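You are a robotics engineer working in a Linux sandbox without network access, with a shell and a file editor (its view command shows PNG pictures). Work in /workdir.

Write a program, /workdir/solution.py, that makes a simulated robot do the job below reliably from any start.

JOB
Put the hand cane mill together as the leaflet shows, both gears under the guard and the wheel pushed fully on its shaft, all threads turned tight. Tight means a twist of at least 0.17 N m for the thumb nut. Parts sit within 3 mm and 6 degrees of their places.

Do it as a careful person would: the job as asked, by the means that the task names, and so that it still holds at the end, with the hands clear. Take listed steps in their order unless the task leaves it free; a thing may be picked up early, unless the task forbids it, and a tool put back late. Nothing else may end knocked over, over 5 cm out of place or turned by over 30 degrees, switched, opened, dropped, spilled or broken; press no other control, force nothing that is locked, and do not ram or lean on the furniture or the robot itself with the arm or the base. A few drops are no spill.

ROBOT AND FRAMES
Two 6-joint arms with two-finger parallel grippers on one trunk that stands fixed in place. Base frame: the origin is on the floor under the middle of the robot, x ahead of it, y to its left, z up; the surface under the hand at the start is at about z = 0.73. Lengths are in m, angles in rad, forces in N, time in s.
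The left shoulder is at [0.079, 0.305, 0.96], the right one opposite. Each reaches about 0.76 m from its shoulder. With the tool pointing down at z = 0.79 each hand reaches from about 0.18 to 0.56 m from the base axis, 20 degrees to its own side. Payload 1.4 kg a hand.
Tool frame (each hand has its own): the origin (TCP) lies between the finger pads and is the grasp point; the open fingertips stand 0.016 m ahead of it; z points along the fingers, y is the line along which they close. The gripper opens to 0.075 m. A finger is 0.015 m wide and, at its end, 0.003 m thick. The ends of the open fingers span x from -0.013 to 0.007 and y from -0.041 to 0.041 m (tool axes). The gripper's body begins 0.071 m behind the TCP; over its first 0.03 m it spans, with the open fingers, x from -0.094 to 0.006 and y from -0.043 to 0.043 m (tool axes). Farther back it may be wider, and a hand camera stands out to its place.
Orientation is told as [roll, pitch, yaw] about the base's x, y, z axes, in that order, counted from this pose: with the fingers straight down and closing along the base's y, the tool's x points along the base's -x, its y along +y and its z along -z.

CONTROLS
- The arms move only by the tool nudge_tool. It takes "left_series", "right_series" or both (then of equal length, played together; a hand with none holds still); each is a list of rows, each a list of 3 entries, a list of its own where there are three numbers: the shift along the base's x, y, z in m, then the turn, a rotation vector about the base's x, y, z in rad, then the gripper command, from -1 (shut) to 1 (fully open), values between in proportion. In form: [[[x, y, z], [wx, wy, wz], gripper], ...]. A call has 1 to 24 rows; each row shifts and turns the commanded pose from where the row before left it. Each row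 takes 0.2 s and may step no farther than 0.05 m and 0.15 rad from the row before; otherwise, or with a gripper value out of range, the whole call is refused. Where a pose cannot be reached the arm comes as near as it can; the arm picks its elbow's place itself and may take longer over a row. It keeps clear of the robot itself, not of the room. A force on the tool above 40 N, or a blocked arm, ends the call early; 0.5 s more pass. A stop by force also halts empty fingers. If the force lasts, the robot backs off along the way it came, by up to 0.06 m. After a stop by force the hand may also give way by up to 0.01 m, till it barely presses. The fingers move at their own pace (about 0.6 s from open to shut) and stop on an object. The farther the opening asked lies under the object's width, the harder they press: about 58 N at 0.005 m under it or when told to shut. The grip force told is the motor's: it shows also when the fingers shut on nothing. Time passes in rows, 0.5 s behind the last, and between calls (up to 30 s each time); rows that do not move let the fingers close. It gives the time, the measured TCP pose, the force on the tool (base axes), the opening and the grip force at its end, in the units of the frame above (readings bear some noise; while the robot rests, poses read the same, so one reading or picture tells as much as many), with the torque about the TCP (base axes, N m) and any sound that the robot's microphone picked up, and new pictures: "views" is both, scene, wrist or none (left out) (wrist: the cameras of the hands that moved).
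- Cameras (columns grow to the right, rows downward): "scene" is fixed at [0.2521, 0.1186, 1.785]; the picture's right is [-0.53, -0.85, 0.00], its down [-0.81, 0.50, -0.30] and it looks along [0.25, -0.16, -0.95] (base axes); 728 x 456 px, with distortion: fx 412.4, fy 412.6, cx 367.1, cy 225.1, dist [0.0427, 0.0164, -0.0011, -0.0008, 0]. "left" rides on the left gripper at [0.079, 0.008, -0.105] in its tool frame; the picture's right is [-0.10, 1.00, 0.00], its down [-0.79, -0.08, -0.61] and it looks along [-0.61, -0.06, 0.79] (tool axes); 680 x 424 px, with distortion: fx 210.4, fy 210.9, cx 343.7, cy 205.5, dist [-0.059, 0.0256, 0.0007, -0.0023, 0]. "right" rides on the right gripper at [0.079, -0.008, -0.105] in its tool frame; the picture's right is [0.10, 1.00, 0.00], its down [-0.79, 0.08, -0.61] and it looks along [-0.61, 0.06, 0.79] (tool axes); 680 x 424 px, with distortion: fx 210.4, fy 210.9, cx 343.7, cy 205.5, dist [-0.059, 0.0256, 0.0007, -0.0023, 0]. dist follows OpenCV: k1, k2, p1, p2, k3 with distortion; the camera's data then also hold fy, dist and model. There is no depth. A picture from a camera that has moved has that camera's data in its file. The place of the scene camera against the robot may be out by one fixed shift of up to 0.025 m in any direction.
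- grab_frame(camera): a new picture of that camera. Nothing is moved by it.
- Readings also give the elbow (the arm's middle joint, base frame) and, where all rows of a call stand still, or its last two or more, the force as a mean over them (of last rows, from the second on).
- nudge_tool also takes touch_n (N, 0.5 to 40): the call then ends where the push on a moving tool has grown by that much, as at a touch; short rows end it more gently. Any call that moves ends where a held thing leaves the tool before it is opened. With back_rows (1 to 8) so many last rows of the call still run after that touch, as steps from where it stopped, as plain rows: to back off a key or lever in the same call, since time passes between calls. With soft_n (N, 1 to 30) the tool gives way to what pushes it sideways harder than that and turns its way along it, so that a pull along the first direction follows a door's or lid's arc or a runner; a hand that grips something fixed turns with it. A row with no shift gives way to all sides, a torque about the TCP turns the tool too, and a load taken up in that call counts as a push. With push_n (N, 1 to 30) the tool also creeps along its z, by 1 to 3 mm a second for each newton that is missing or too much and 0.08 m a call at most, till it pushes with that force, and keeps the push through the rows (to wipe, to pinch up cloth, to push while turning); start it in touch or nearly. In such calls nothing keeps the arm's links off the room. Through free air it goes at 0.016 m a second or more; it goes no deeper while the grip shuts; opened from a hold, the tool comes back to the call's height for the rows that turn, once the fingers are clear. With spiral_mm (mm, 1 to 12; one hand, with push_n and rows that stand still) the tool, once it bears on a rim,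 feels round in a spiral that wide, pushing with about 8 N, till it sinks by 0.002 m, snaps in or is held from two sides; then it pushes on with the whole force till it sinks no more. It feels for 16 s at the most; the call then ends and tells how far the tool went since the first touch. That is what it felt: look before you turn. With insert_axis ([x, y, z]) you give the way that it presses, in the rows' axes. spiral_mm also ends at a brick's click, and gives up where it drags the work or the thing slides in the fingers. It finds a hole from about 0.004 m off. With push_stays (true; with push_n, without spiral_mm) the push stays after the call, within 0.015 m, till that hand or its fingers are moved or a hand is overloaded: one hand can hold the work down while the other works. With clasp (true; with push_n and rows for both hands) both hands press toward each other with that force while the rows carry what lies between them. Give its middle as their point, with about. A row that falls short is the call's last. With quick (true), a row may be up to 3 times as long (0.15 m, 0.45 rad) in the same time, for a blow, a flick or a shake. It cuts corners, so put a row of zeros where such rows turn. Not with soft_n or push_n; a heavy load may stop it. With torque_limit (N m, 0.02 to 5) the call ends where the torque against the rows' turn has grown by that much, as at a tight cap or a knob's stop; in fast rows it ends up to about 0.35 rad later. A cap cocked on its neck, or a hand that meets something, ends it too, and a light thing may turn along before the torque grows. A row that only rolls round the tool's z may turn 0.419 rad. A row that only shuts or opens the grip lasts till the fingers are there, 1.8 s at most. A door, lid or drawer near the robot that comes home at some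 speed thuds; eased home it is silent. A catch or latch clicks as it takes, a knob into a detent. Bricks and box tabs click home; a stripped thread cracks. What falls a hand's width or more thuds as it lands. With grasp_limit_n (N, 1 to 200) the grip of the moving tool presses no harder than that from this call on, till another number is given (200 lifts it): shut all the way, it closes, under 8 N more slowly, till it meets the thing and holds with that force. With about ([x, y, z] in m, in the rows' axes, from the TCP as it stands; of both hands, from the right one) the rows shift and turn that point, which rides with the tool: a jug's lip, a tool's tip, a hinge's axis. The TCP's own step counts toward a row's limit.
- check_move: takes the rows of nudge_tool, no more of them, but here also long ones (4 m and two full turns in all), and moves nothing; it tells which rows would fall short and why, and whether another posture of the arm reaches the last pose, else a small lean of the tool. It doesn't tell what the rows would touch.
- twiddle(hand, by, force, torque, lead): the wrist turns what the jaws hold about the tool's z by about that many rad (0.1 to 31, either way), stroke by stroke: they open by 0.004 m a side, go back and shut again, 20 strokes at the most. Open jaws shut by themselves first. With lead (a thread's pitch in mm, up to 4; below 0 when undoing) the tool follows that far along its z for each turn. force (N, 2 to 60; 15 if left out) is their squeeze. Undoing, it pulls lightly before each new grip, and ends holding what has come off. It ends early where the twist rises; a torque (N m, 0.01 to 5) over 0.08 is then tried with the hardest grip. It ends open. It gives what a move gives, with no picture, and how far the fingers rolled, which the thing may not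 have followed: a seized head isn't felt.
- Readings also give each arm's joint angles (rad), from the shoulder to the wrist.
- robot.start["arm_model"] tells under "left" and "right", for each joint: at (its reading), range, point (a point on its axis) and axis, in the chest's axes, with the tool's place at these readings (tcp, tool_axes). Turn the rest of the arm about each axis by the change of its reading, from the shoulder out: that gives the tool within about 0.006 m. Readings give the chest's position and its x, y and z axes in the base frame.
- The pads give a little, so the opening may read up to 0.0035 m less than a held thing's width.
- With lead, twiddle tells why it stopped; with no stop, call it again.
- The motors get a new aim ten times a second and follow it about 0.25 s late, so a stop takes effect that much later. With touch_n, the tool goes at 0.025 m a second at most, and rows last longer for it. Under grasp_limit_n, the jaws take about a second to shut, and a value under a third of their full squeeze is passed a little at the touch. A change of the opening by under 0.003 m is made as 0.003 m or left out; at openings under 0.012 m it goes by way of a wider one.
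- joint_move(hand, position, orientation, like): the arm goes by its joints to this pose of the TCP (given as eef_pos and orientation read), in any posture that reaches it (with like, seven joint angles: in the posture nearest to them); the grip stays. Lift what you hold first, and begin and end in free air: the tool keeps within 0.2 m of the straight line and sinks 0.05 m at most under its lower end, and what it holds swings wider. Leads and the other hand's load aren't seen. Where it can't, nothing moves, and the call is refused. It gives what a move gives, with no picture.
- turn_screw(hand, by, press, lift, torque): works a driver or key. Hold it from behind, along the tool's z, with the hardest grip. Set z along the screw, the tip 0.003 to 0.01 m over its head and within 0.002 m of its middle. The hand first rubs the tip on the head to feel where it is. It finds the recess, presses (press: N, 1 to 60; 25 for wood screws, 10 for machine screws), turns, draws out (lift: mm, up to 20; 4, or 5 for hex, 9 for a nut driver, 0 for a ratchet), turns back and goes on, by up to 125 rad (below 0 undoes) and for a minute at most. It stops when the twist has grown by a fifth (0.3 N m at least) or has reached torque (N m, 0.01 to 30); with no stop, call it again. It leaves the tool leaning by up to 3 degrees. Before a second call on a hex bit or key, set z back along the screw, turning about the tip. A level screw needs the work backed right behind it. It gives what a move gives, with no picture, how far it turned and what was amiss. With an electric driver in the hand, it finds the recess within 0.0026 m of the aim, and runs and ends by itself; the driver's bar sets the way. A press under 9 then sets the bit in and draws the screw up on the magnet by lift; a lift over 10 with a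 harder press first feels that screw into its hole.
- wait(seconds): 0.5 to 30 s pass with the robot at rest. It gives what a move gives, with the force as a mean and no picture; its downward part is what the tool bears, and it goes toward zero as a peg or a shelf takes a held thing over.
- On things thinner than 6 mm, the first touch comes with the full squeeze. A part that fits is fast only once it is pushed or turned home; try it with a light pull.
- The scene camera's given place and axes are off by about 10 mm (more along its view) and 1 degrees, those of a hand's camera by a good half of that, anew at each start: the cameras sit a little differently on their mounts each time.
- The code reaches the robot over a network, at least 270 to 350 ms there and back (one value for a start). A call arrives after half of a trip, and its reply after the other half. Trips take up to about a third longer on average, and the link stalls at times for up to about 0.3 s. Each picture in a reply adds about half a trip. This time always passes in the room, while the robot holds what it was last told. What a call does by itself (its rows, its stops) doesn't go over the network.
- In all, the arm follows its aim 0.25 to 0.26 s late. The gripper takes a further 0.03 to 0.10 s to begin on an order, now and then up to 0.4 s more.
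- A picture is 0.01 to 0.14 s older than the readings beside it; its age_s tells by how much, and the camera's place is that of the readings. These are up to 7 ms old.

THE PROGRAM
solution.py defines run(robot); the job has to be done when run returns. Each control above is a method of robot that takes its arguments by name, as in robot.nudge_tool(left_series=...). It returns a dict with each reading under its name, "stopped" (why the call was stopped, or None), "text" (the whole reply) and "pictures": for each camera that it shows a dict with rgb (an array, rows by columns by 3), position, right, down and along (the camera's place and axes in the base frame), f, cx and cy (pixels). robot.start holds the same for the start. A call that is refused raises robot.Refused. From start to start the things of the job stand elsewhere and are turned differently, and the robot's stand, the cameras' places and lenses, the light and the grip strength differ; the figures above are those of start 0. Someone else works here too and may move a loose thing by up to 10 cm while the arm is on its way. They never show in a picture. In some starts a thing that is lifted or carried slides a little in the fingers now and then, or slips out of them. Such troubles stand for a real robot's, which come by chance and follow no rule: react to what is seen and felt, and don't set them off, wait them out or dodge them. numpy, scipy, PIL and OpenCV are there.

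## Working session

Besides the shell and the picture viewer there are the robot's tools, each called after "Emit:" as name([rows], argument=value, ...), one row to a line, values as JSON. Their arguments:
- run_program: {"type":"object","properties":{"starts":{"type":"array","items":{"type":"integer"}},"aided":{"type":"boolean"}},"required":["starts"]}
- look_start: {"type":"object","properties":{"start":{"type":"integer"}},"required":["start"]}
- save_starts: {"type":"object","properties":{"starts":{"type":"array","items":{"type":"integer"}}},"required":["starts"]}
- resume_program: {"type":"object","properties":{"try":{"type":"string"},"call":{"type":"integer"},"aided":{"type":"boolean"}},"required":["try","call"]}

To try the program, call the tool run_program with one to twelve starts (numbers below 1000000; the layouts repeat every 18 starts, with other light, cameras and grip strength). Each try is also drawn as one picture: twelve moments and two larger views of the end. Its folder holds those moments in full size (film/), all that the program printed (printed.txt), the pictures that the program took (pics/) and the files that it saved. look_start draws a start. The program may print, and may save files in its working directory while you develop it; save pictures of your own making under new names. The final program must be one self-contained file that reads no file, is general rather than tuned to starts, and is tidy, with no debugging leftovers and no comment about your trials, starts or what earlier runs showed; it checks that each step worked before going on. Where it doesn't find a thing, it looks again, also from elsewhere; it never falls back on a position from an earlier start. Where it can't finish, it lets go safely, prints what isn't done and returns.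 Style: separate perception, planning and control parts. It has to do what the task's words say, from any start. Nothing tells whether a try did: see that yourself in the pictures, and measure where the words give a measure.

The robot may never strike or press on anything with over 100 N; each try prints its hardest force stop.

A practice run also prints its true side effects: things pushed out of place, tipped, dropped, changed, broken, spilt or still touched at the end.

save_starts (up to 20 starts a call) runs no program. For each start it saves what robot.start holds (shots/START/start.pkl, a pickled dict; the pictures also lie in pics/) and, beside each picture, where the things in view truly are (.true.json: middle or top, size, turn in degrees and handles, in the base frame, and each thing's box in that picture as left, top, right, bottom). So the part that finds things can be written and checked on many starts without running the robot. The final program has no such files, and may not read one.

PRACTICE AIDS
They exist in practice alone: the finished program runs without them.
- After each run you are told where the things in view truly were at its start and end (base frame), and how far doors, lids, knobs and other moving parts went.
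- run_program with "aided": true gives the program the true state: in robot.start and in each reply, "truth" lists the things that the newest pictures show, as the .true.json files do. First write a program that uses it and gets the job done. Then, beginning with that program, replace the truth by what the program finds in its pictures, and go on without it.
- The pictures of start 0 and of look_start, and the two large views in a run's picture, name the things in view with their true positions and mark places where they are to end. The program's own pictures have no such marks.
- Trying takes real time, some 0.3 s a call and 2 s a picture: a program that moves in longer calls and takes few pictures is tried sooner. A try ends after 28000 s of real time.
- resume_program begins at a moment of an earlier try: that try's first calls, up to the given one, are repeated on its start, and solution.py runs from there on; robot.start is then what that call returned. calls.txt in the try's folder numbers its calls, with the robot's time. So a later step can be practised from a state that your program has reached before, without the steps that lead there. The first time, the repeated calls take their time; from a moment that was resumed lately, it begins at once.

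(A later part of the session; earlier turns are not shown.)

```bash
cd /workdir && cat src/g_planner.py
```

```text
# ======================================================================================
# Planning: free space
# ======================================================================================
ATTITUDES = np.array([turns(Z, azimuth * DEG) @ turns(Y, -tilt * DEG) @ TOOL_DOWN @ turns(Z, roll * DEG)
                      for tilt in range(0, 70, 11) for azimuth in range(0, 360, 20 if tilt else 360)
                      for roll in range(0, 360, 30 if tilt else 10)])


def hand_points(openings, fine):
    """Points on the hand, in the tool's frame, for each opening."""
    half = np.asarray(openings, float)[..., None, None] / 2 * Y
    rigid = np.vstack([PALM.skin(8 if fine else 18), CAMERA_STALK.skin(12 if fine else 22)])
    fingers = [shape.skin(5 if fine else 11) + side * half for shape, side in zip(FINGER_HULLS, (1, -1))]
    return np.concatenate(fingers + [np.broadcast_to(rigid, half.shape[:-2] + rigid.shape)], axis=-2)


class Space:
    """The solids that the robot keeps clear of, over the table and short of what stands behind the trays."""

    def __init__(self, solids, back=np.inf, floor=TABLE):
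        self.solids, self.back, self.floor = list(solids), back, floor
        corners = [apply(T, shape.vertices) for shape, T in self.solids]
        self.boxes = [np.float32([v.min(0) - FAR_ENOUGH, v.max(0) + FAR_ENOUGH]) for v in corners]

    def plus(self, solids):
        return Space(self.solids + list(solids), self.back, self.floor)

    def gap(self, points):
        """The least clearance of each set of points; points has the shape (sets, points, 3)."""
        gap = np.full(len(points), FAR_ENOUGH)
        if not len(points):
            return gap
        axes = np.ascontiguousarray(np.moveaxis(points, -1, 0), np.float32)
        low, high = axes.min(2).T, axes.max(2).T
        gap = np.minimum(gap, np.minimum(low[:, 2] - self.floor, self.back - high[:, 0]))
        for (shape, T), (a, b) in zip(self.solids, self.boxes):
            sets = np.flatnonzero((low < b).all(1) & (high > a).all(1) & (gap > -2 * MM))
            x, y, z = axes[:, sets]
            i, j = np.nonzero((x > a[0]) & (x < b[0]) & (y > a[1]) & (y < b[1]) & (z > a[2]) & (z < b[2]))
            if len(i):
                np.minimum.at(gap, sets[i], shape.distance(apply(inv(T), points[sets[i], j])))
        return gap

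    def hand_gap(self, tools, openings, fine=True):
        openings = np.broadcast_to(openings, len(tools))
        return np.concatenate([np.zeros(0)] + [
            self.gap(apply(tools[i:i + 200], hand_points(openings[i:i + 200], fine))) for i in range(0, len(tools), 200)])

    def arm_gap(self, chain, q):
        links = chain.links(q)
        return self.gap(np.concatenate([apply(links[k], ARM_LINKS[k].skin(28)) for k in (1, 2)], axis=1))

    def whole_gap(self, chain, q, opening):
        return min(self.hand_gap(chain.tool(q[None]), opening, False)[0], self.arm_gap(chain, q[None])[0])


def free_space(world, tool=None, skip=()):
    """The space among the things that no hand holds; for a given tool, also around the other arm and its load."""
    solids = [(body.kind.shape, body.pose) for body in world.known()
              if body not in skip and not (body.held and tool in (None, body.parent))]
    solids += [solid for other in world.tools.values() if tool not in (None, other) for solid in other.solids()]
    return Space(solids + [(TRUNK, SAME), (MAST, SAME)], world.back_edge() + 0.035)


def beside_parked(space, arms):
    """For each arm, the space that is left to it while the other is parked."""
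    return [space.plus(solid for other in arms if other is not arm for solid in other.tool.solids(other.tool.home))
            for arm in arms]


class Ground:
    """The bare table top between the trays' outer edges, as a map of distances from what stands on it."""
    CELL = 2 * MM
    CORNER = np.array([0.1, -0.9])

    def __init__(self, space, trays):
        edges = np.vstack([apply(tray.pose, tray.kind.shape.vertices) for tray in trays])[:, 1]
        (x0, y0), (x1, y1) = self._cells(np.array([[NEAR_EDGE, edges.min() + 0.02], [space.back, edges.max() - 0.02]]))
        bare = np.zeros((900, 450), np.uint8)
        bare[y0:y1, x0:x1] = 1
        for shape, T in space.solids:
            corners = apply(T, shape.vertices)
            if corners[:, 2].min() < TABLE + 0.04:
                cv2.fillConvexPoly(bare, cv2.convexHull(self._cells(corners)), 0)
        self.distances = self.CELL * (cv2.distanceTransform(bare, cv2.DIST_L2, 5)
                                      - cv2.distanceTransform(1 - bare, cv2.DIST_L2, 5))

    def _cells(self, points):
        return np.clip(np.round((points[..., :2] - self.CORNER) / self.CELL), 0, [449, 899]).astype(np.int32)

    def room(self, points):
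        cells = self._cells(points)
        return self.distances[cells[..., 1], cells[..., 0]]

    def spots(self, radius, count):
        """Well spread places with room for a thing of that radius and for the fingers."""
        grid = ground((NEAR_EDGE, 0.62), (-0.5, 0.51), 0.01)
        grid = grid[self.room(grid) > radius + 0.016]
        spots, apart = [], np.full(len(grid), 0.11)
        while len(spots) < count and apart.max(initial=0) > 0.02:
            spots.append(grid[np.argmax(apart - 0.15 * norm((grid - (0.34, 0, TABLE)) * (2, 0.6, 0)))])
            apart = np.minimum(apart, norm(grid - spots[-1]))
        return spots


def line(T, shift, spacing=0.016):
    """Poses along a straight way that starts shift away from T and ends at T."""
    return shifted(T, np.linspace(1, 0, int(np.ceil(norm(shift) / spacing)) + 1)[:, None] * shift)


def polyline(T, shifts):
    """Poses along a way that leads through the shifts from T and ends at T."""
    corners = np.vstack([shifts, np.zeros(3)])
    return np.concatenate([line(shifted(T, b), a - b)[:-1] for a, b in zip(corners, corners[1:])] + [T[None]])


def posture_line(q0, q1, spacing=0.035):
    return q0 + np.linspace(0, 1, int(abs(q1 - q0).max() / spacing) + 2)[:, None] * (q1 - q0)


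def find_path(chain, space, start, goal, opening, load, margin=16 * MM):
    """Postures from start to goal that keep the arm and its load (points in the tool's frame) clear, or None."""
    points = np.vstack([hand_points(opening, False), load])

    def gaps(q):
        return np.minimum(space.gap(apply(chain.tool(q), points)), space.arm_gap(chain, q))

    ends = np.array([start, goal])
    allowance = gaps(ends) - 2.5 * MM
    marks = apply(chain.tool(ends), [(0, 0, 0), (0, 0, -0.12)])

    def free(a, b):
        q = posture_line(a, b)
        away = norm(apply(chain.tool(q), [(0, 0, 0), (0, 0, -0.12)])[:, None] - marks).min(2)
        need = np.minimum((allowance + 0.25 * np.maximum(away - 6 * MM, 0)).min(1), margin)
        return all((gaps(q[k::3]) >= need[k::3]).all() for k in (1, 2, 0))

    if free(start, goal):
        return [start, goal]
    raise_arm = np.array([0, -1.0, 0.35, 0.65, 0, 0])
    trees = [[[start]], [[goal]]]
    for attempt in range(400):
        side = attempt % 2
        level = min(attempt / 40, 1.0)
        branch = trees[side][0 if attempt < 30 else RANDOM.integers(len(trees[side]))]
        via = (branch[-1] + (ends[1 - side] - branch[-1]) * RANDOM.choice([0, 0.15, 0.3, 0.5])
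               + raise_arm * RANDOM.uniform(0.06, 0.25 + 0.5 * level)
               + RANDOM.standard_normal(6) * RANDOM.uniform(0, 0.4) * level ** 2)
        via = np.clip(via, chain.low + 5 * DEG, chain.high - 5 * DEG)
        if chain.reach(via) < chain.LEAST_REACH or not free(branch[-1], via):
            continue
        trees[side].append(branch + [via])
        for other in sorted(trees[1 - side], key=lambda b: len(b) + norm(b[-1] - via))[:4]:
            if free(via, other[-1]):
                path = branch + [via] + other[::-1]
                return path[::-1] if side else path
    return None


def way_out(chain, space, T, openings, back=Z):
    """The opening, and the straight shift between T and the free air, with which the empty hand is clearest."""
    options = []
    steps = np.arange(0, 0.15, 0.008)
    for direction in (back, -T[:3, 2], unit(back - T[:3, 2]), Z):
        tools = shifted(T, steps[:, None] * direction)
        within = np.cumprod(chain.room(chain.solve(tools)).min(1) > 3 * DEG).sum()
        for opening in openings if within > 3 else ():
            gaps = space.hand_gap(tools[:within], opening)
            gaps[0] = space.hand_gap(tools[[0] * 4], np.linspace(openings[-1], opening, 4)).min()
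            end = 3 + np.argmax(np.minimum(gaps[3:], 13 * MM) - 0.02 * abs(steps[3:within] - 0.04))
            least = np.minimum(gaps[:end + 1], 6 * MM)
            options.append((least.min() + 0.3 * least.mean() + 0.2 * min(gaps[end], 13 * MM) - 0.004 * steps[end]
                            - 1e-5 * len(options), opening, steps[end] * direction))
    return max(options, key=lambda option: option[0])[1:] if options else (openings[-1], np.zeros(3))


def lifting_way(space, shape, T, leads):
    """The way, ending at T, along which a thing best comes free: straight up, or through the shifts in leads."""
    def merit_of(way):
        gaps = space.gap(apply(way, shape.skin(6)))
        return min(gaps[0], 8 * MM) + 3 * min(gaps[:-1].min() + 2 * MM, 0) - 1e-5 * len(way)

    return max([line(T, height * Z) for height in (0.04, 0.07, 0.1, 0.13)] + [polyline(T, leads)] * bool(len(leads)), key=merit_of)


def viewpoints(arms, space, point, standoff, used=()):
    """Yields arms with free tool poses, best first, whose cameras have a clear and new view of the point."""
    R, far = np.tile(ATTITUDES, (4, 1, 1)), np.repeat([1, 1.4, 1.9, 2.6], len(ATTITUDES))
    tools = pose(point - R[:, :, 2] * (standoff * far)[:, None], R)
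    eyes = apply(tools, [EYE])[:, 0]
    rays = unit(point - eyes)
    worth = 1.5 * np.log(far) + ramp(-rays[:, 2], 0.8, 0.4) + sum(2 * ramp(rays @ ray, 0.75, 1) for ray in used)
    postures = [arm.chain.solve(tools) for arm in arms]
    costs = np.array([worth + arm.chain.strain(q) + 0.15 * np.nan_to_num(norm(q - arm.tool.q))
                      for arm, q in zip(arms, postures)])
    order = np.argsort(costs, axis=None)[:np.isfinite(costs).sum()]
    for batch in np.array_split(order, len(order) // 100 + 1):
        batch = batch[space.hand_gap(tools[batch % len(tools)], FULL_OPENING, False) > 20 * MM]
        for a, k in zip(*np.unravel_index(batch, costs.shape)):
            solids = [(shape, shifted(T, -eyes[k])) for shape, T in space.solids]
            if (space.arm_gap(arms[a].chain, postures[a][k:k + 1])[0] > 20 * MM
                    and first_hits(solids, rays[k:k + 1])[0][0] > norm(point - eyes[k]) - 0.03):
                yield arms[a], tools[k]


# ======================================================================================
# Planning: grasps and regrasps
# ======================================================================================
SITE_X, SITE_YAW = 0.345, -41 * DEG


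class Grasps:
    """All the ways in which the hand can hold one kind of thing: tool poses in its frame, with widths and costs.

    They are sorted into families: grasps that are the same but for a symmetry of the thing.
    """
    known = {}

    @classmethod
    def of(cls, kind):
        if kind not in cls.known:
            cls.known[kind] = cls(kind)
        return cls.known[kind]

    def __init__(self, kind):
        around = turns(Y, np.arange(0, 360, 6) * DEG)
        around = np.concatenate([around, HALF_TURNS['z'] @ around])
        R = np.concatenate([aligning(Y, grip.axis) @ around for grip in kind.grips])
        centres, _, widths, costs = (np.repeat(np.array(v), len(around), axis=0) for v in zip(*kind.grips))
        poses = pose(centres - R @ PAD, R)
        keep = np.flatnonzero(Space([(kind.shape, SAME)], floor=-np.inf).hand_gap(poses, ajar(widths), False) > 0.8 * MM)
        family = self._families(kind, poses[keep])
        keep = keep[np.argsort(family)]
        self.family = np.unique(np.sort(family), return_inverse=True)[1]
        self.starts = np.flatnonzero(np.diff(self.family, prepend=-1))
        self.poses, self.widths = poses[keep], widths[keep]
        pad = np.array(list(itertools.product(np.linspace(-7, 6, 6), [0], np.linspace(-10, 12, 9)))) * MM
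        depth = np.maximum(self.widths / 2 - 1.2 * MM, 0)[:, None, None] * Y
        touch = np.min([kind.shape.contains(apply(self.poses, pad + side * depth).reshape(-1, 3))
                        .reshape(len(keep), -1).mean(1) for side in (1, -1)], axis=0)
        lever = norm(np.cross(centres[keep] - kind.shape.middle, R[keep, :, 1]))
        self.costs = costs[keep] + ramp(touch, 0.6, 0.0) ** 2 + min(kind.mass, 0.5) * lever / 0.012

    @staticmethod
    def _families(kind, poses):
        def features(T):
            return (T[:, :3] * [1, 1, 1, 30]).reshape(len(T), -1)

        tree, family = cKDTree(features(poses)), np.arange(len(poses))
        for twin in kind.twins:
            distance, index = tree.query(features(twin @ poses), distance_upper_bound=0.02)
            family = np.where(np.isfinite(distance), np.minimum(family, index), family)
        return family

    def by_family(self, costs):
        return np.minimum.reduceat(costs, self.starts, axis=-1)


def ajar(width):
    """The least opening with which the fingers pass a thing of that width."""
    return np.clip(width + 7 * MM, 12.5 * MM, FULL_OPENING)


def clearance_cost(gap):
    return np.where(gap > 0.8 * MM, 3 * ramp(gap, 7 * MM, 0) ** 2 + 0.3 * ramp(gap, 15 * MM, 0), np.inf)


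def posture_costs(chain, way, grasps):
    """Strain of the arm on a way of a thing with each grasp; inf where it cannot follow."""
    cost = np.full(len(grasps), np.inf)
    downward = -grasps[:, :3, 2] @ way[-1, 2, :3]
    left = np.flatnonzero(downward > -0.15)
    q = chain.solve(way[-1] @ grasps[left])
    strain = chain.strain(q)
    left, q, strain = (v[np.isfinite(strain)] for v in (left, q, strain))
    far = chain.solve(way[0] @ grasps[left])
    cost[left] = np.where(abs(far - q).max(-1) < 1.2, np.maximum(strain, chain.strain(far)), np.inf)
    return cost + 0.3 * ramp(downward, 0.9, 0.0)


def way_gaps(chain, space, kind, way, grasps, widths):
    """The hand's clearance along a way of a thing, if it can also get out where the way ends (past the thing, if given)."""
    openings, ends = ajar(widths), way[-1] @ grasps
    gap = space.hand_gap(ends, openings, fine=False)
    for k, T in enumerate(way[::-1]):
        left = np.flatnonzero(gap > 0)
        tools = T @ grasps[left]
        gap[left] = np.minimum(gap[left], space.hand_gap(tools, openings[left]))
        if k in (0, len(way) - 1):
            gap[left] = np.minimum(gap[left], space.arm_gap(chain, chain.solve(tools)) - 6 * MM)
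    space, shut_in = space.plus([(kind.shape, way[-1])] if kind else []), gap > 0
    for directions in (np.tile(way_back(way), (len(ends), 1)), -ends[:, :3, 2]):
        left = np.flatnonzero(shut_in)
< truncated lines 296-349 >
...h grasp there for each arm. Collisions are checked on demand."""

    def __init__(self, arms, space, kind, goals, added=0.0):
        self.arms, self.kind, self.goals, self.grasps = arms, kind, goals, Grasps.of(kind)
        self.spaces = beside_parked(space, arms)
        poses, levels = self.grasps.poses, {}
        self.costs = np.full((len(arms), len(goals), len(poses)), np.inf, np.float32)
        for j, goal in enumerate(goals):
            T = goal.way[-1]
            key = tuple(T[2].round(5))
            if key not in levels:
                levels[key] = Space([]).hand_gap(T @ poses, self.grasps.widths, False) > 0.8 * MM
            usable = levels[key] & (-poses[:, :3, 2] @ (way_back(goal.way) @ T[:3, :3]) >= np.cos(goal.lean))
            for a, arm in enumerate(arms):
                self.costs[a, j, usable] = posture_costs(arm.chain, goal.way, poses[usable]) + goal.cost
            if goal.rest is not None:
                usable = np.isfinite(self.costs[:, j]).any(0)
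                self.costs[:, j, usable] += 2 * blindness(space, kind.shape, goal.mouth, poses[usable]) ** 2
        self.costs += self.grasps.costs / 2 + added
        self.checked = np.zeros(self.costs.shape, bool)
        self.best = self.grasps.by_family(self.costs)

    def member(self, a, j, family):
        members = np.flatnonzero(self.grasps.family == family)
        return members[self.costs[a, j, members].argmin()]

    def confirm(self, a, j, family, elsewhere):
        """Whether the family's best grasp is known to be free. If not, checks a batch of the most promising."""
        if self.checked[a, j, self.member(a, j, family)]:
            return True
        total = np.where(self.checked[a, j], np.inf, self.costs[a, j] + elsewhere[self.grasps.family])
        batch = np.argsort(total)[:min(16 + self.checked[a, j].sum(), np.isfinite(total).sum())]
        self.costs[a, j, batch] += clearance_cost(way_gaps(self.arms[a].chain, self.spaces[a], self.kind, self.goals[j].way,
                                                           self.grasps.poses[batch], self.grasps.widths[batch]))
        self.checked[a, j, batch] = True
        self.best[a, j] = self.grasps.by_family(self.costs[a, j])
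        return False


class Router:
    """Finds how to bring a thing from where it lies to a goal, by way of regrasps on the table if need be."""
    LEG_COST = 3.0

    def __init__(self, arms, space, kind, lift, goals, spots, shunned=0.0):
        self.arms, self.space, self.kind, self.spots = arms, space, kind, spots
        self.first = Stops(arms, space, kind, [Goal(lift)], shunned)
        self.last = Stops(arms, space, kind, goals)

    def first_leg(self):
        """The first leg of the cheapest route, or None."""
        cost, hops = self._search(self._direct)
        if cost > 2 * self.LEG_COST and np.isfinite(self.first.best).any() and self.kind.beds and self.spots:
            self.between = Stops(self.arms, self.space, self.kind, table_goals(self.kind, self.spots))
            cost, hops = min((cost, hops), self._search(self._by_stopovers), key=lambda route: route[0])
        self.cost, self.hops = cost, hops
        if not hops:
            return None
        a, family, _, (stops, j) = hops[0]
        grasps, goal = stops.grasps, stops.goals[j]
        taken, left = self.first.member(a, 0, family), stops.member(a, j, family)
        twin = grasps.poses[left] @ inv(grasps.poses[taken])
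        goal = goal._replace(way=goal.way @ twin, rest=None if goal.rest is None else goal.rest @ twin)
        return Leg(self.arms[a], grasps.poses[taken], grasps.widths[taken], goal)

    def _direct(self):
        total = self.first.best + self.last.best
        a, j, family = np.unravel_index(total.argmin(), total.shape)
        return total[a, j, family], [(a, family, (self.first, 0), (self.last, j))]

    def _by_stopovers(self):
        table, finish = self.between.best, self.last.best.min(1)
        holding, trail, best = self.first.best[:, 0], [], (np.inf, [])
        for depth in (1, 2, 3):
            arrive = (holding[:, None] + table).transpose(1, 0, 2).reshape(table.shape[1], -1)
            regrasp = (arrive.min(1) + self.LEG_COST)[None, :, None] + table
            holding = regrasp.min(1)
            trail.append((arrive.argmin(1), regrasp.argmin(1)))
            total = holding + finish
            if total.min() < best[0]:
                a, family = np.unravel_index(total.argmin(), total.shape)
                target, hops = (self.last, self.last.best[a, :, family].argmin()), []
                for came_with, taken_from in trail[::-1]:
                    origin = (self.between, taken_from[a, family])
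                    hops.append((a, family, origin, target))
                    target, (a, family) = origin, np.unravel_index(came_with[origin[1]], total.shape)
                best = total.min(), [(a, family, (self.first, 0), target)] + hops[::-1]
            if best[0] < (depth + 2) * self.LEG_COST:
                break
        return best

    @staticmethod
    def _search(cheapest):
        """Checks the cheapest route for collisions, batch by batch, until it has passed all checks."""
        for _ in range(500):
            cost, hops = cheapest()
            if not np.isfinite(cost):
                break
            visits = [(a, family, here, there) for a, family, *ends in hops for here, there in (ends, ends[::-1])]
            visits.sort(key=lambda visit: len(visit[2][0].goals))
            if all(stops.confirm(a, j, family, other.best[a, k]) for a, family, (stops, j), (other, k) in visits):
                return cost, hops
        return np.inf, []


def slanted_leg(arms, space, kind, lift):
    """A way to take a thing that no square grasp reaches: closed on at a slant, it swivels or wedges in the fingers."""
    grasps, thing, skin = Grasps.of(kind), Space([(kind.shape, SAME)], floor=-np.inf), kind.shape.skin(3)
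    picks = RANDOM.integers(len(grasps.poses), size=40000)
    slants = RANDOM.uniform(-0.85, 0.85, (len(picks), 3)) * (1, 0.06, 1)
    poses = grasps.poses[picks] @ pose(PAD, Rotation.from_rotvec(slants).as_matrix()) @ pose(-PAD)
    legs = []
    for arm, room in zip(arms, beside_parked(space, arms)):
        costs = posture_costs(arm.chain, lift, poses) + 4 * norm(slants) ** 2 + grasps.costs[picks] / 2
        left = np.argsort(costs)[:min(np.isfinite(costs).sum(), 5000)]
        left = left[room.hand_gap(lift[-1] @ poses[left], ajar(grasps.widths[picks[left]]), False) > 2.5 * MM][:400]
        points = apply(inv(poses[left]), skin)
        between = (abs(points[..., 0]) < 11 * MM) & (abs(points[..., 2] - 3 * MM) < 13 * MM)
        widths = 2 * abs(points[..., 1] * between).max(1, initial=0)
        gaps = np.minimum(thing.hand_gap(poses[left], ajar(widths)) + MM,
                          way_gaps(arm.chain, room, kind, lift, poses[left], widths) - MM)
        legs += [(cost, Leg(arm, poses[k], width, None, True))
                 for cost, k, width in zip(costs[left] + clearance_cost(gaps), left, widths) if cost < np.inf and width < 0.066]
    return min(legs, key=lambda leg: leg[0])[1] if legs else None


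def work_site(floor, arms, frame):
    """A place near the robot's middle where the hands reach all seats of the frame, the farther thumb nut too."""
    sites = np.array([flat_pose(SITE_X, y, TABLE, SITE_YAW) for y in np.arange(-0.045, 0.2, 0.005)])
    studs = apply(sites, [seat.pose[:3, 3] for seat in LEAFLET if seat.kind is NUT])
    reach = np.min([norm((studs - arm.chain.mount[:3, 3])[..., :2]) for arm in arms], axis=0).max(1)
    room, y = np.minimum(floor.room(apply(sites, FRAME.shape.skin(10))).min(1), 0.012), sites[:, 1, 3]
    return sites[np.argmax(room - 0.3 * np.maximum(reach - 0.41, 0) - 0.04 * abs(y) - 0.01 * abs(y - frame[1, 3]))]


def frame_path(floor, start, goal):
    """Poses by which the frame can go over the bare table from start to goal, as short and as clear as can be."""
    outline = thinned(FRAME.shape.skin(8) * (1, 1, 0), 0.008)
    outline = outline[(abs(outline[:, :2]) > FRAME.shape.high[:2] - 4 * MM).any(1)]
    first = np.r_[start[:2, 3], heading(start)]
    last = np.r_[goal[:2, 3], first[2] + wrap(heading(goal) - first[2])]
    shares = np.linspace(0, 1, 14)[1:, None]
    vias, spread = np.array([first + (last - first) * k / 4 for k in (1, 2, 3)]), np.array([0.07, 0.06, 0.6])
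    for _ in range(12):
        tries = vias + RANDOM.standard_normal((200, 3, 3)) * spread * np.linspace(0, 1, 200)[:, None, None]
        corners = np.concatenate([np.tile(first, (200, 1, 1)), tries, np.tile(last, (200, 1, 1))], axis=1)
        ways = (corners[:, :-1, None] + np.diff(corners, axis=1)[:, :, None] * shares).reshape(200, -1, 3)
        poses = pose(np.dstack([ways[..., :2], np.full(ways.shape[:2], TABLE)]), turns(Z, ways[..., 2]))
        lengths = norm(np.diff(ways, axis=1, prepend=corners[:, :1]) * (1, 1, 0.1))
        crowding = np.maximum(0.022 - floor.room(apply(poses, outline)).min(-1), 0) / 0.02
        turning = abs(np.diff(ways[..., 2], prepend=first[2])) * ramp(abs(ways[..., 0] - 0.39), 0.03, 0.2)
        best = np.argmin((lengths * (1 + 12 * crowding ** 2 + 3 * lengths) + 0.15 * turning).sum(1))
        vias, spread = tries[best], 0.75 * spread
    return np.concatenate([start[None], poses[best]])


def carrying_legs(arms, space, path):
    """For each arm a grasp on a post, such that together they carry the frame as far along the path as they can."""
    grasps = Grasps.of(FRAME)
    usable = np.flatnonzero((grasps.poses[:, 2, 2] < -0.3)
                            & (Space([(FRAME.shape, SAME)], floor=-1).hand_gap(grasps.poses, grasps.widths + 0.014) > 4 * MM))
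    poses, widths = grasps.poses[usable], grasps.widths[usable] + 0.02
    strains = []
    for arm in arms:
        q = arm.chain.solve(path[:, None] @ poses)
        strain = np.maximum(arm.chain.strain(q), arm.chain.strain(arm.chain.solve(shifted(path[:, None] @ poses, 0.035 * Z))))
        strain[1:][~(abs(np.diff(q, axis=0)).max(-1) < 0.5)] = np.inf
        strains.append(np.maximum.accumulate(strain))
    counts = np.minimum((strains[0] < 1.3).sum(0)[:, None], (strains[1] < 1.3).sum(0))
    done = np.r_[0, np.cumsum([norm(step_between(A, B) * (1, 1, 0, 0, 0, 0.15)) for A, B in zip(path, path[1:])])]
    left, right = np.indices(counts.shape)
    middles = (poses[left, :2, 3] + poses[right, :2, 3]) / 2
    costs = (20 * norm(middles) + strains[0][counts - 1, left] + strains[1][counts - 1, right]
             + 2 * (poses[left, 2, 2] + poses[right, 2, 2]) + 0.15 * RANDOM.random(counts.shape))
    costs[abs(middles[..., 0]) > 0.02] = np.inf
    unfinished = np.r_[[np.inf] * 4, 30 * (done[-1] - done[3:-1]) + 2, 0]
    hopes, apart, best = costs + unfinished[counts], {}, (np.inf, None)
    for i, j in zip(*np.unravel_index(np.argsort(hopes, axis=None), hopes.shape)):
        if hopes[i, j] >= best[0] - 1:
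            break
        if i not in apart:
            hand = Space(hand_solids(poses[i], widths[i], FINGER_HULLS) + [(CAMERA_STALK, poses[i])], floor=-1)
            apart[i] = np.isfinite(hopes[i])
            apart[i][apart[i]] = hand.hand_gap(poses[apart[i]], widths[apart[i]], False) > 0.016
        count = _clear_together(arms, space, path[:counts[i, j]], poses[[i, j]], widths[[i, j]]) if apart[i][j] else 0
        if costs[i, j] + unfinished[count] < best[0]:
            best = costs[i, j] + unfinished[count], [Leg(arm, poses[g], grasps.widths[usable[g]], Goal(path[:count]))
                                                     for arm, g in zip(arms, (i, j))]
    return best[1]


def _clear_together(arms, space, way, grasps, openings):
    """For how many poses of the way the arms keep clear of the room and, truly and by their readings, of each other."""
    count = 0
    for k in np.linspace(0, len(way) - 1, len(way) // 6 + 2).astype(int):
        true = [arm.chain.solve(way[k] @ grasp) for arm, grasp in zip(arms, grasps)]
        read = [arm.tool.reading_for(q) for arm, q in zip(arms, true)]
        for postures, margin in ((read, 0.018), (true, 0.013)):
            for this, other in ((0, 1), (1, 0)):
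                room = Space(arms[other].tool.solids(postures[other], openings[other]))
                if room.whole_gap(arms[this].chain, postures[this], openings[this]) < margin:
                    return count
        if min(space.whole_gap(arm.chain, q, opening) for arm, q, opening in zip(arms, true, openings)) < 0.015:
            return count
        count = k + 1
    return count


def pushing_pose(arms, space, shape, target, point, direction, across, opening, distance):
    """The arm, and the pose of its hand, that ends a push at a point of a thing that has then come to target.

    The fingertips stand side by side along across.
    """
    ahead = np.c_[np.cross(across, direction), across, direction]
    tilted = turns(across, np.arange(-75, 76, 5) * DEG) @ ahead
    R = np.concatenate([tilted, tilted @ HALF_TURNS['z']])
    tools = pose(point - R @ FINGERTIP, R)
    costs = np.array([np.maximum(*(arm.chain.strain(arm.chain.solve(shifted(tools, -d * direction))) for d in (0, distance)))
                      + 0.1 * np.nan_to_num(norm(arm.chain.solve(tools) - arm.tool.q)) for arm in arms])
    costs += 2 * (1 - R[:, :, 2] @ unit(direction - Z))
    thing, backs = Space([(shape, target)], floor=-np.inf), np.arange(0, 14, 0.5) * MM
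    for a, k in zip(*np.unravel_index(np.argsort(costs, axis=None)[:np.isfinite(costs).sum()], costs.shape)):
        clear = thing.hand_gap(shifted(tools[k], -backs[:, None] * direction), opening) > 0
        T = shifted(tools[k], -backs[clear.argmax()] * direction)
        if clear.any() and space.hand_gap(line(T, -distance * direction, 0.008), opening).min() > 2 * MM:
            return arms[a], T
    return None, None


def reachable_goal(arm, space, kind, goals, grasp, width):
    """A good one of the goals for a thing that is already in the hand, or None."""
    costs = np.array([goal.cost + 0.2 * RANDOM.random() + posture_costs(arm.chain, goal.way, grasp[None])[0] for goal in goals])
    for j in np.argsort(costs)[:np.isfinite(costs).sum()]:
        goal = goals[j]
        if (-(goal.way[-1] @ grasp)[:3, 2] @ way_back(goal.way) > np.cos(min(goal.lean + 3 * DEG, np.pi))
                and way_gaps(arm.chain, space, kind, goal.way, grasp[None], np.array([width]))[0] > 0):
            return goal
    return None


def twisting_pose(arms, point):
    """The arm and the pose, pointing straight down with its pads at the point, that leave the wrist most room to roll."""
    tools = pose(point + PAD, turns(Z, np.arange(0, 360, 5) * DEG) @ TOOL_DOWN)
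    postures = [arm.chain.solve(tools) for arm in arms]
    costs = np.array([arm.chain.strain(q) + np.nan_to_num(abs(q[:, 5]) + 0.2 * norm(q - arm.tool.q))
                      for arm, q in zip(arms, postures)])
    a, k = np.unravel_index(costs.argmin(), costs.shape)
    return arms[a], tools[k]
```

```bash
cd /workdir && cat dev/rev.py; cat dev/wrap.py; cat dev/full.py; cat dev/show.sh
```

```text
"""Review helpers: rebuild the worker's state at a logged look."""
exec(open('/workdir/dev/load.py').read())
_w=open('/workdir/dev/wrap.py').read()
exec(_w[_w.index('def state(w)'):_w.index('def checkpoint')])
from PIL import Image
class Fake:
    def __init__(s,start): s.start=start
class Rev:
    def __init__(s,run):
        s.dir=sorted(glob.glob(f'/workdir/runs/{run}*'))[0];s.L=pickle.load(open(s.dir+'/log.pkl','rb'));s.w=Job(Fake(s.L['start']));s.W=s.w.world
        s.looks=[r for r in s.L['rows'] if r['kind']=='look'];s.moves=[r for r in s.L['rows'] if r['kind']!='look']
        s.files={}
        if run[:3]<'020':
            for r in s.looks: r['state']['old']=1
        for f in glob.glob(s.dir+'/pics/*.json'):
            if 'true' not in f: s.files[tuple(np.round(json.load(open(f))['position'],4))+(round(json.load(open(f)).get('age_s',0),3),)]=f[:-4]+'png'
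    def at(s,call,name=None):
        r=s.row=[r for r in s.looks if r['call']<=call and name in (None,r['name'])][-1];restore(s.w,r['state']);m=r['meta']
        f=s.files[tuple(np.round(m['position'],4))+(round(m.get('age_s',0),3),)];s.file=f
        s.pic=Picture(dict(m,rgb=np.array(Image.open(f).convert('RGB'))));s.name=r['name']
        return s.W.view(r['name'],s.pic)
    def show(s,call,body=None,size=(170,120),z=4,only=True,raw=False):
        v=s.at(call)
        if body is None: return draw(v,1.5)
        b=s.W.bodies[body] if isinstance(body,int) else body
        u=v.picture.project(apply(inv(v.camera)@b.pose,b.kind.shape.middle) if isinstance(b,Body) else apply(inv(v.camera),b));u=np.array([679,423])-u if v.picture.width==680 else u
        x0=int(np.clip(u[0]-size[0]/2,0,v.picture.width-size[0]));y0=int(np.clip(u[1]-size[1]/2,0,v.picture.height-size[1]))
        return draw(v._replace(solids=[]) if raw else v,z,(x0,y0,x0+size[0],y0+size[1]))
    def rel(s,call):
        """Parts near the frame: estimate and truth of the middle in the frame's axes."""
        s.at(call);T=s.row['truth'];F=s.W.frame;f=[t for t in T if t['name']=='cane mill frame'][0];TF=flat_pose(*f['centre'][:2],TABLE,f['yaw']*DEG)
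        for i,b in enumerate(s.W.bodies[3:],3):
            e=apply(inv(F.pose)@b.pose,b.kind.shape.middle)
            c=[t for t in T if KINDS.get(t['name']) is b.kind]
            if c and norm(e[:2])<.15:
                t=min(c,key=lambda t:norm(t['centre']-apply(b.pose,b.kind.shape.middle)));L=inv(F.pose)@b.pose
                print(s.row['call'],b.kind.name,i,'est',e*1e3,'z',L[:3,2],'yaw %.1f'%(heading(L)/DEG),'| true',apply(inv(TF),t['centre'])*1e3,'yaw',t['yaw']-f['yaw'],'tilt',t['tilt'])
import pickle,time,os,sys,traceback
np.set_printoptions(precision=1,suppress=True,linewidth=200)
U6=np.r_[[1e3]*3,[1/DEG]*3]
class Log:
    rows=[];text=None;calls=0;truth=None;worker=None;t0=time.time();depth=0
def say(*a): print(Log.calls,' '*Log.depth,*a,file=Log.text,flush=True)
class Spy:
    def __init__(s,robot,start=None): s.r=robot;s.start=start or robot.start;s.Refused=robot.Refused
    def __getattr__(s,n):
        def f(**k):
            Log.calls+=1;r=getattr(s.r,n)(**k)
            if r.get('truth'): Log.truth=r['truth'];Log.carry=bool(Log.worker) and Log.worker.arms[0].tool.load>1;moved(r['truth'])
            if n!='grab_frame':
                Log.rows.append(dict(call=Log.calls,kind=n,args=k,reply={a:b for a,b in r.items() if a!='pictures' and (a!='text' or r['stopped'] or n!='nudge_tool')}))
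                snd=[l for l in r['text'].split('\n') if 'sound' in l.lower() or 'heard' in l.lower()]
                snd+=[l for l in r['text'].split('\n') if 'out of reach' in l]
                if r['stopped'] or snd or n!='nudge_tool': say('!!',n,r['stopped'],snd,r.get('fingers rolled',''))
            else: Log.pic=r['pictures']
            return r
        return f
def state(w):
    W=w.world;N=W.estimate.nodes;ix=lambda n:None if n is None else N.index(n)
    plain=lambda o,skip:{k:v for k,v in vars(o).items() if k not in skip}
    return dict(P=W.estimate.covariance.copy(),fl=dict(W.finger_looks),
      nodes=[dict(plain(n,('estimate','chain','parent','kind','seat','rows')),**({} if isinstance(n,Tool) else dict(parent=ix(n.parent))),**(dict(seat=None if n.seat is None else [s is n.seat for s in LEAFLET].index(True)) if isinstance(n,Body) else {})) for n in N],
      arms=[dict(aim=a.aim,goal=a.goal,trim=a.trim,grip=a.grip,held_width=a.held_width,dropped=a.dropped) for a in w.arms])
def restore(w,s):
    W=w.world;N=W.estimate.nodes;W.finger_looks=dict(s['fl'])
    if 'P' in s: W.estimate.covariance=s['P'].copy()
    for n,d in zip(N,s['nodes']):
        d=dict(d)
        if 'parent' in d: d['parent']=None if d['parent'] is None else N[d['parent']]
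        if d.get('seat') is not None: d['seat']=LEAFLET[d['seat']]
        vars(n).update(d)
        if isinstance(n,Tool) and not s.get('old'): n.chain.adjust(n.errors[0])
    for a,d in zip(w.arms,s['arms']): vars(a).update(d)
def truth_rel(w):
    T=Log.truth or [];f=[t for t in T if t['name']=='cane mill frame']
    if not f: return ''
    f=f[0];TF=flat_pose(*f['centre'][:2],TABLE,f['yaw']*DEG)
    return ' '.join(f"{t['name'].split()[-2][:3]}{(apply(inv(TF),t['centre'])*1e3).round().astype(int)}t{t['tilt']}" for t in T if t is not f and norm(apply(inv(TF),t['centre'])[:2])<.125)+f" F{f['centre'][:2]}{f['yaw']}"
def checkpoint(w,tag):
    say('TRUTH',truth_rel(w))
    pickle.dump(dict(state=state(w),calls=Log.calls,start=Log.start),open(f'ck_{tag}.pkl','wb'));say('CHECKPOINT',tag,'call',Log.calls,'t',int(time.time()-Log.t0),'cpu',int(time.process_time()))
def nm(a):
    if isinstance(a,Body): return a.kind.name.replace(' ','_')+str(Log.worker.world.bodies.index(a))
    if isinstance(a,Arm): return a.side
    if isinstance(a,Leg): return f'{a.arm.side} w{a.width*1e3:.0f} g{a.grasp[:3,3]*1e3} z{(a.grasp[:3,2]*100).round().astype(int)} '+('slanted' if a.slanted else 'seat' if a.goal.rest is not None else f'to {a.goal.way[-1][:3,3]*1e3}')
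    if isinstance(a,Seat): return a.kind.name
    if isinstance(a,Fit): return f'fit {a.score:.2f}/{a.count}'
    if isinstance(a,np.ndarray): return str(a*1e3) if a.size<7 else ''
    return f'{a:.4g}' if isinstance(a,float) else str(a) if isinstance(a,(str,int)) else ''
def trace(cls,name,after=None,quiet=False):
    f=getattr(cls,name)
    def g(self,*a,**k):
        if not quiet: say(name,*[nm(x) for x in a])
        Log.depth+=1
        try: r=f(self,*a,**k)
        except Trouble as e: say('TROUBLE',name,e);raise
        finally: Log.depth-=1
        if after: after(self,r,*a,**k)
        return r
    setattr(cls,name,g)
def after_look(w,fits,name,shifts=None,data=None):
    s=state(w);del s['P']
    Log.rows.append(dict(call=Log.calls if data is None else 0,kind='look',name=name,state=s,truth=Log.truth,meta={k:v for k,v in (data or Log.pic[name]).items() if k!='rgb'}))
    B=w.world.bodies
    say('look',name,' '.join(f"{'*' if shifts and b in shifts else ''}{b.kind.name[:3]}{B.index(b)}:{f.score*100:.0f}/{f.count}{'L' if b.lost else ''}{'U' if b.held and b.unsure else ''}" for b,f in fits.items() if f.count>=20 or shifts and b in shifts))
_play=play
def play(aims,**k):
    try: _play(aims,**k)
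    finally:
        r=next(iter(aims)).reply
        for a,rows in aims.items(): say(' >',a.side[0],len(rows),'p',a.tool.pose[:3,3]*1e3,'lag',a.lag()*1e3,rotvec(a.chain.tool(a.goal)[:3,:3]@a.chain.tool(a.tool.q)[:3,:3].T)/DEG,'F',np.array(r[a.side+'_ft_force']),'w %.1f'%(a.tool.opening*1e3))
if not getattr(Worker,'traced',0):
    Worker.traced=1
    trace(Looker,'look',after_look,True)
    trace(World,'search',lambda w,r,b,*a:say(' ->',*[nm(f)+str(apply(f.pose,b.kind.shape.middle)*1e3) for f in r[:3]]))
    trace(World,'adopt')
    _tri=World.triangulate
    def tri(w,b,shots):
        L=b.local;_tri(w,b,shots);say('triangulate',step_between(L,b.local)*U6)
    World.triangulate=tri
    trace(Router,'first_leg',lambda s,r:say('route',''.join('LR'[h[0]] for h in s.hops),'%.1f'%s.cost),True)
    trace(Job,'examine',lambda s,r,*a:say('OFF',r.shift*1e3,'%.1f'%(r.turn/DEG)))
    for cls in (Looker,Worker,Job):
        for n,f in list(vars(cls).items()):
            if callable(f) and n not in('look','use','goals','spots','choose','watch','__init__','spot','examine','_hunches','find_strays','undone') and not isinstance(f,staticmethod): trace(cls,n,lambda s,r,*a,**k:r is not None and not isinstance(r,(tuple,dict,list,np.ndarray)) and not callable(r) and say(' =',nm(r) or r))
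def moved(T):
    """Logs things that jump while no hand holds them."""
    W=Log.worker.world if Log.worker else None
    held=[middle_of(b) for b in W.parts if b.held] if W else []
    for t in T:
        c=np.array(t['centre']);old=Log.seen.setdefault(t['name'],[])
        d=[norm(c-o) for o in old];many={'half bearing':4,'double bearing':2,'thumb nut':2}.get(t['name'],1)
        if not d or (min(d)>.004 and len(old)<many): old.append(c);continue
        k=int(np.argmin(d))
        if d[k]>.004 and not any(norm(c-h)<.04 for h in held) and not Log.carry: say('MOVED',t['name'],old[k]*1e3,c*1e3,'tilt',t['tilt'])
        if many==1 or d[k]<=.004: old[k]=c
        else: old.append(c)
Log.seen={};Log.carry=False
def begin(robot,cls,resume=None):
    Log.text=open('log.txt','w');Log.truth=robot.start.get('truth')
    ck=resume and pickle.load(open(resume,'rb'))
    Log.start=ck['start'] if ck else robot.start
    w=Log.worker=cls(Spy(robot,Log.start))
    if ck: restore(w,ck['state']);Log.calls=ck['calls']
    return w
def end():
    pickle.dump(dict(rows=Log.rows,start={k:v for k,v in Log.start.items()}),open('log.pkl','wb'));say('END t',int(time.time()-Log.t0),'cpu',int(time.process_time()))
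RESUME=None
def run(robot):
    w=begin(robot,Job,RESUME)
    try:
        if not RESUME: w.survey();checkpoint(w,'survey');w.place_frame()
        for k,seat in enumerate(LEAFLET):
            if not any(b.seat is seat for b in w.world.parts): checkpoint(w,k);w.install(seat)
        w.review()
    except Exception as e: say(traceback.format_exc());print('failed',repr(e));checkpoint(w,'fail')
    try: w.stand_down();w.look('scene');checkpoint(w,'end')
    except Exception as e: say(traceback.format_exc());print('failed',repr(e))
    finally: print('undone',w.undone());end()
#!/bin/bash
# show.sh RUN [tail n] : condensed log
f=$(ls -d /workdir/runs/$1*|head -1)/log.txt
sed -E 's/(lef|rig)[0-9]:[0-9\/]+ //g; s/ +/ /g; s/\[ /[/g' $f | grep -Ev "${3:- > | look |close_on|withdraw| bring |let_go| offset | fetch | deliver | finish }" | cut -c1-${W:-170} | tail -${2:-60}
```

```bash
cd /workdir && sed -n 294,351p src/g_planner.py; cat src/d_chain.py | sed -n 1,94p
```

```text
    for directions in (np.tile(way_back(way), (len(ends), 1)), -ends[:, :3, 2]):
        left = np.flatnonzero(shut_in)
        for distance in (0.032, 0.02, 0.01):
            left = left[space.hand_gap(shifted(ends[left], distance * directions[left]), openings[left], False) > 0.5 * MM]
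        shut_in[left] = False
    return np.where(shut_in, -1, gap)


def way_back(way):
    return unit(way[-2, :3, 3] - way[-1, :3, 3])


def blindness(space, shape, T, grasps):
    """The share of a thing at T that other things hide from the hand's camera, for each grasp."""
    eyes = apply(T @ grasps, [EYE])[:, 0]
    return np.mean([first_hits([(solid, shifted(P, -point)) for solid, P in space.solids], unit(eyes - point))[0]
                    < norm(eyes - point) for point in apply(T, some_of(shape.marks[:, :3], 6))], axis=0)


# A goal is a way of a thing to where it is let go. If it is a seat, rest is where the thing belongs in the frame and
# mouth is its pose as it meets the seat.
Goal = namedtuple('Goal', 'way cost rest release mouth lean', defaults=[0.0, None, None, None, np.pi])
Leg = namedtuple('Leg', 'arm grasp width goal slanted', defaults=[False])


def seat_goals(seat, frame, rests):
    lead = np.array(seat.lead) * MM
    return [Goal(frame @ polyline(shifted(rest, release), lead - release), 0.5 * k, rest, release,
                 frame @ shifted(rest, (seat.depth + 4) * MM * unit(lead[-1])), seat.lean * DEG)
            for rest in rests for k, release in enumerate(np.array(seat.release) * MM)]


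def table_goals(kind, spots):
    """Ways to set a thing down; those on which it would stand tall and tippy cost more."""
    goals = []
    for bed in kind.beds:
        corners = apply(bed, kind.shape.vertices)
        feet = corners[corners[:, 2] < 0.3 * MM, :2]
        tippy = ramp(corners[:, 2].max() / (np.ptp(feet, axis=0).min() + MM), 2, 6)
        goals += [Goal(line(shifted(T, spot), 0.035 * Z), 0.7 * tippy)
                  for spot in spots for T in resting_turns(kind, [bed], 30 * DEG)]
    return goals


def hanging_goals(kind, local, opening, spots):
    """Ways to put a held thing down on whichever corner comes lowest. The lower its middle ends, the better."""
    tools = pose(R=ATTITUDES[::7])
    poses, hand = tools @ local, apply(tools, hand_points(ajar(opening), True))
    origins = apply(poses, [kind.shape.middle])[:, 0]
    heights = origins[:, 2] - np.minimum(apply(poses, kind.shape.vertices)[..., 2].min(1), hand[..., 2].min(1) - 3 * MM)
    return [Goal(line(shifted(T, spot - origin + height * Z), 0.035 * Z), 40 * height)
            for spot in spots for T, origin, height in zip(poses, origins, heights)]


class Stops:
    """Goals of one thing, with the cost of each grasp there for each arm. Collisions are checked on demand."""

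    def __init__(self, arms, space, kind, goals, added=0.0):


# ======================================================================================
# Kinematics
# ======================================================================================
class Chain:
    """One arm: a turning base, three pitch joints, and a wrist that swings sideways and rolls."""
    JOINTS = [0, 1, 3, 4, 5, 6]
    LEAST_REACH = 0.08

    def __init__(self, model, chest):
        self.mirrored = model['axis'][0][2] > 0
        at, points = self.posture(model['at']), np.array(model['point'])[self.JOINTS]
        self.limits = np.sort([self.posture(limits) for limits in np.transpose(model['range'])], axis=0)
        self.base = self.mount = chest @ pose(np.r_[points[0, :2], points[1, 2]])
        self.shoulder = norm(points[1, :2] - points[0, :2])
        self.upper, self.fore = norm(points[2] - points[1]), norm(points[3] - points[2])
        outward = turns(Z, -at[0]) @ X
        forearm = points[3] - points[2]
        self.kink = at[1] + at[2] - np.arctan2(forearm @ outward, forearm[2])
        pitch = at[1:4].sum()
        down = outward * np.sin(pitch) + Z * np.cos(pitch)
        self.drop = (points[4] - points[3]) @ down
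        self.tcp = np.array(model['tool_axes']) @ (model['tcp'] - points[3] - self.drop * down)
        self.limits[0, 2] = self.kink + 10 * DEG
        self.gauge = self.solve(pose(self.mount[:3, 3] + (0.41, 0, -0.12), TOOL_DOWN))
        self.adjust(np.zeros(6))

    def adjust(self, offsets):
        """Allows for joints that are off their readings. The readings give the tool's place rightly in the gauge posture."""
        self.low, self.high = self.limits + offsets
        self.shift = (self.tool(self.gauge) - self.tool(self.gauge + offsets))[:3, 3]
        self.base = shifted(self.mount, self.shift)

    def posture(self, readings):
        """The joint angles, counted alike for both arms."""
        q = np.array(readings)[self.JOINTS]
        return q * [-1, 1, 1, 1, -1, -1] + [0, 0, 0, 0, np.pi, 0] if self.mirrored else q

    def links(self, q):
        """Poses of the upper arm, the forearm, the wrist and the tool; q may be an array of postures."""
        q = np.moveaxis(q, -1, 0)
        T = self.base @ pose(R=turns(Z, -q[0])) @ pose(X * self.shoulder, turns(Y, q[1]))
        fore = T @ pose(Z * self.upper, turns(Y, q[2] - self.kink))
        wrist = fore @ pose(Z * self.fore, turns(Y, q[3] + self.kink))
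        tool = wrist @ pose(Z * self.drop, turns(X, np.pi / 2 - q[4]) @ turns(Z, -q[5])) @ pose(self.tcp)
        return T, fore, wrist, tool

    def tool(self, q):
        return self.links(q)[3]

    def solve(self, T):
        """The joint angles for tool poses; NaN where the arm is too short."""
        T = inv(self.base) @ T
        wrist = T[..., :3, 3] - T[..., :3, :3] @ self.tcp
        azimuth = np.arctan2(wrist[..., 1], wrist[..., 0])
        R = turns(Z, -azimuth) @ T[..., :3, :3]
        pitch = np.arctan2(R[..., 0, 2], R[..., 2, 2]) % (2 * np.pi)
        out = norm(wrist[..., :2]) - self.shoulder - self.drop * np.sin(pitch)
        up = wrist[..., 2] - self.drop * np.cos(pitch)
        cosine = (out ** 2 + up ** 2 - self.upper ** 2 - self.fore ** 2) / (2 * self.upper * self.fore)
        bend = np.arccos(np.where(abs(cosine) <= 1, cosine, np.nan))
        lift = np.arctan2(out, up) - np.arctan2(self.fore * np.sin(bend), self.upper + self.fore * np.cos(bend))
        return np.stack([-azimuth, lift, bend + self.kink, pitch - lift - bend - self.kink,
                         np.pi / 2 + np.arcsin(np.clip(R[..., 1, 2], -1, 1)),
                         np.arctan2(-R[..., 1, 0], R[..., 1, 1])], axis=-1)

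    def room(self, q):
        """How far each joint is from its nearer limit."""
        return np.nan_to_num(np.minimum(q - self.low, self.high - q), nan=-1)

    def reach(self, q):
        """How far out from the base's axis the wrist is."""
        pitches = np.cumsum(q[..., 1:4], axis=-1) - (0, self.kink, 0)
        return self.shoulder + np.sin(pitches) @ (self.upper, self.fore, self.drop)

    def strain(self, q):
        """A cost that grows toward the joints' limits, the stretched elbow and the singular postures."""
        room = self.room(q) - np.array([0, 0, 10, 0, 8, 0]) * DEG
        usable = (room.min(-1) > 4 * DEG) & (self.reach(q) > self.LEAST_REACH)
        return np.where(usable, (ramp(room, 26 * DEG, 4 * DEG) ** 2).sum(-1), np.inf)

    def jacobian(self, q):
        """The tool's step, in its own axes, for a turn of each joint."""
        T = self.tool(q + np.vstack([np.zeros(6), 1e-5 * np.eye(6)]))
        return np.array([step_between(T[0], t) for t in T[1:]]).T / 1e-5

    def gravity(self, q, load):
        """The torque of the arm's own weight, and of a load at the tool, about each joint."""
        upper, fore, wrist, tool = self.links(q + np.vstack([np.zeros(6), 1e-5 * np.eye(6)]))
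        masses = [(1.5, upper, Z * self.upper / 2), (1.0, fore, Z * self.fore / 2), (0.45, wrist, (-0.04, 0, 0.074)),
                  (0.4, tool, -self.tcp), (0.6, tool, (-0.035, 0, -0.09)), (load, tool, (0, 0, 0))]
        energy = sum(9.81 * mass * (T[:, 2, :3] @ np.asarray(at, float) + T[:, 2, 3]) for mass, T, at in masses)
        return (energy[0] - energy[1:]) / 1e-5
```

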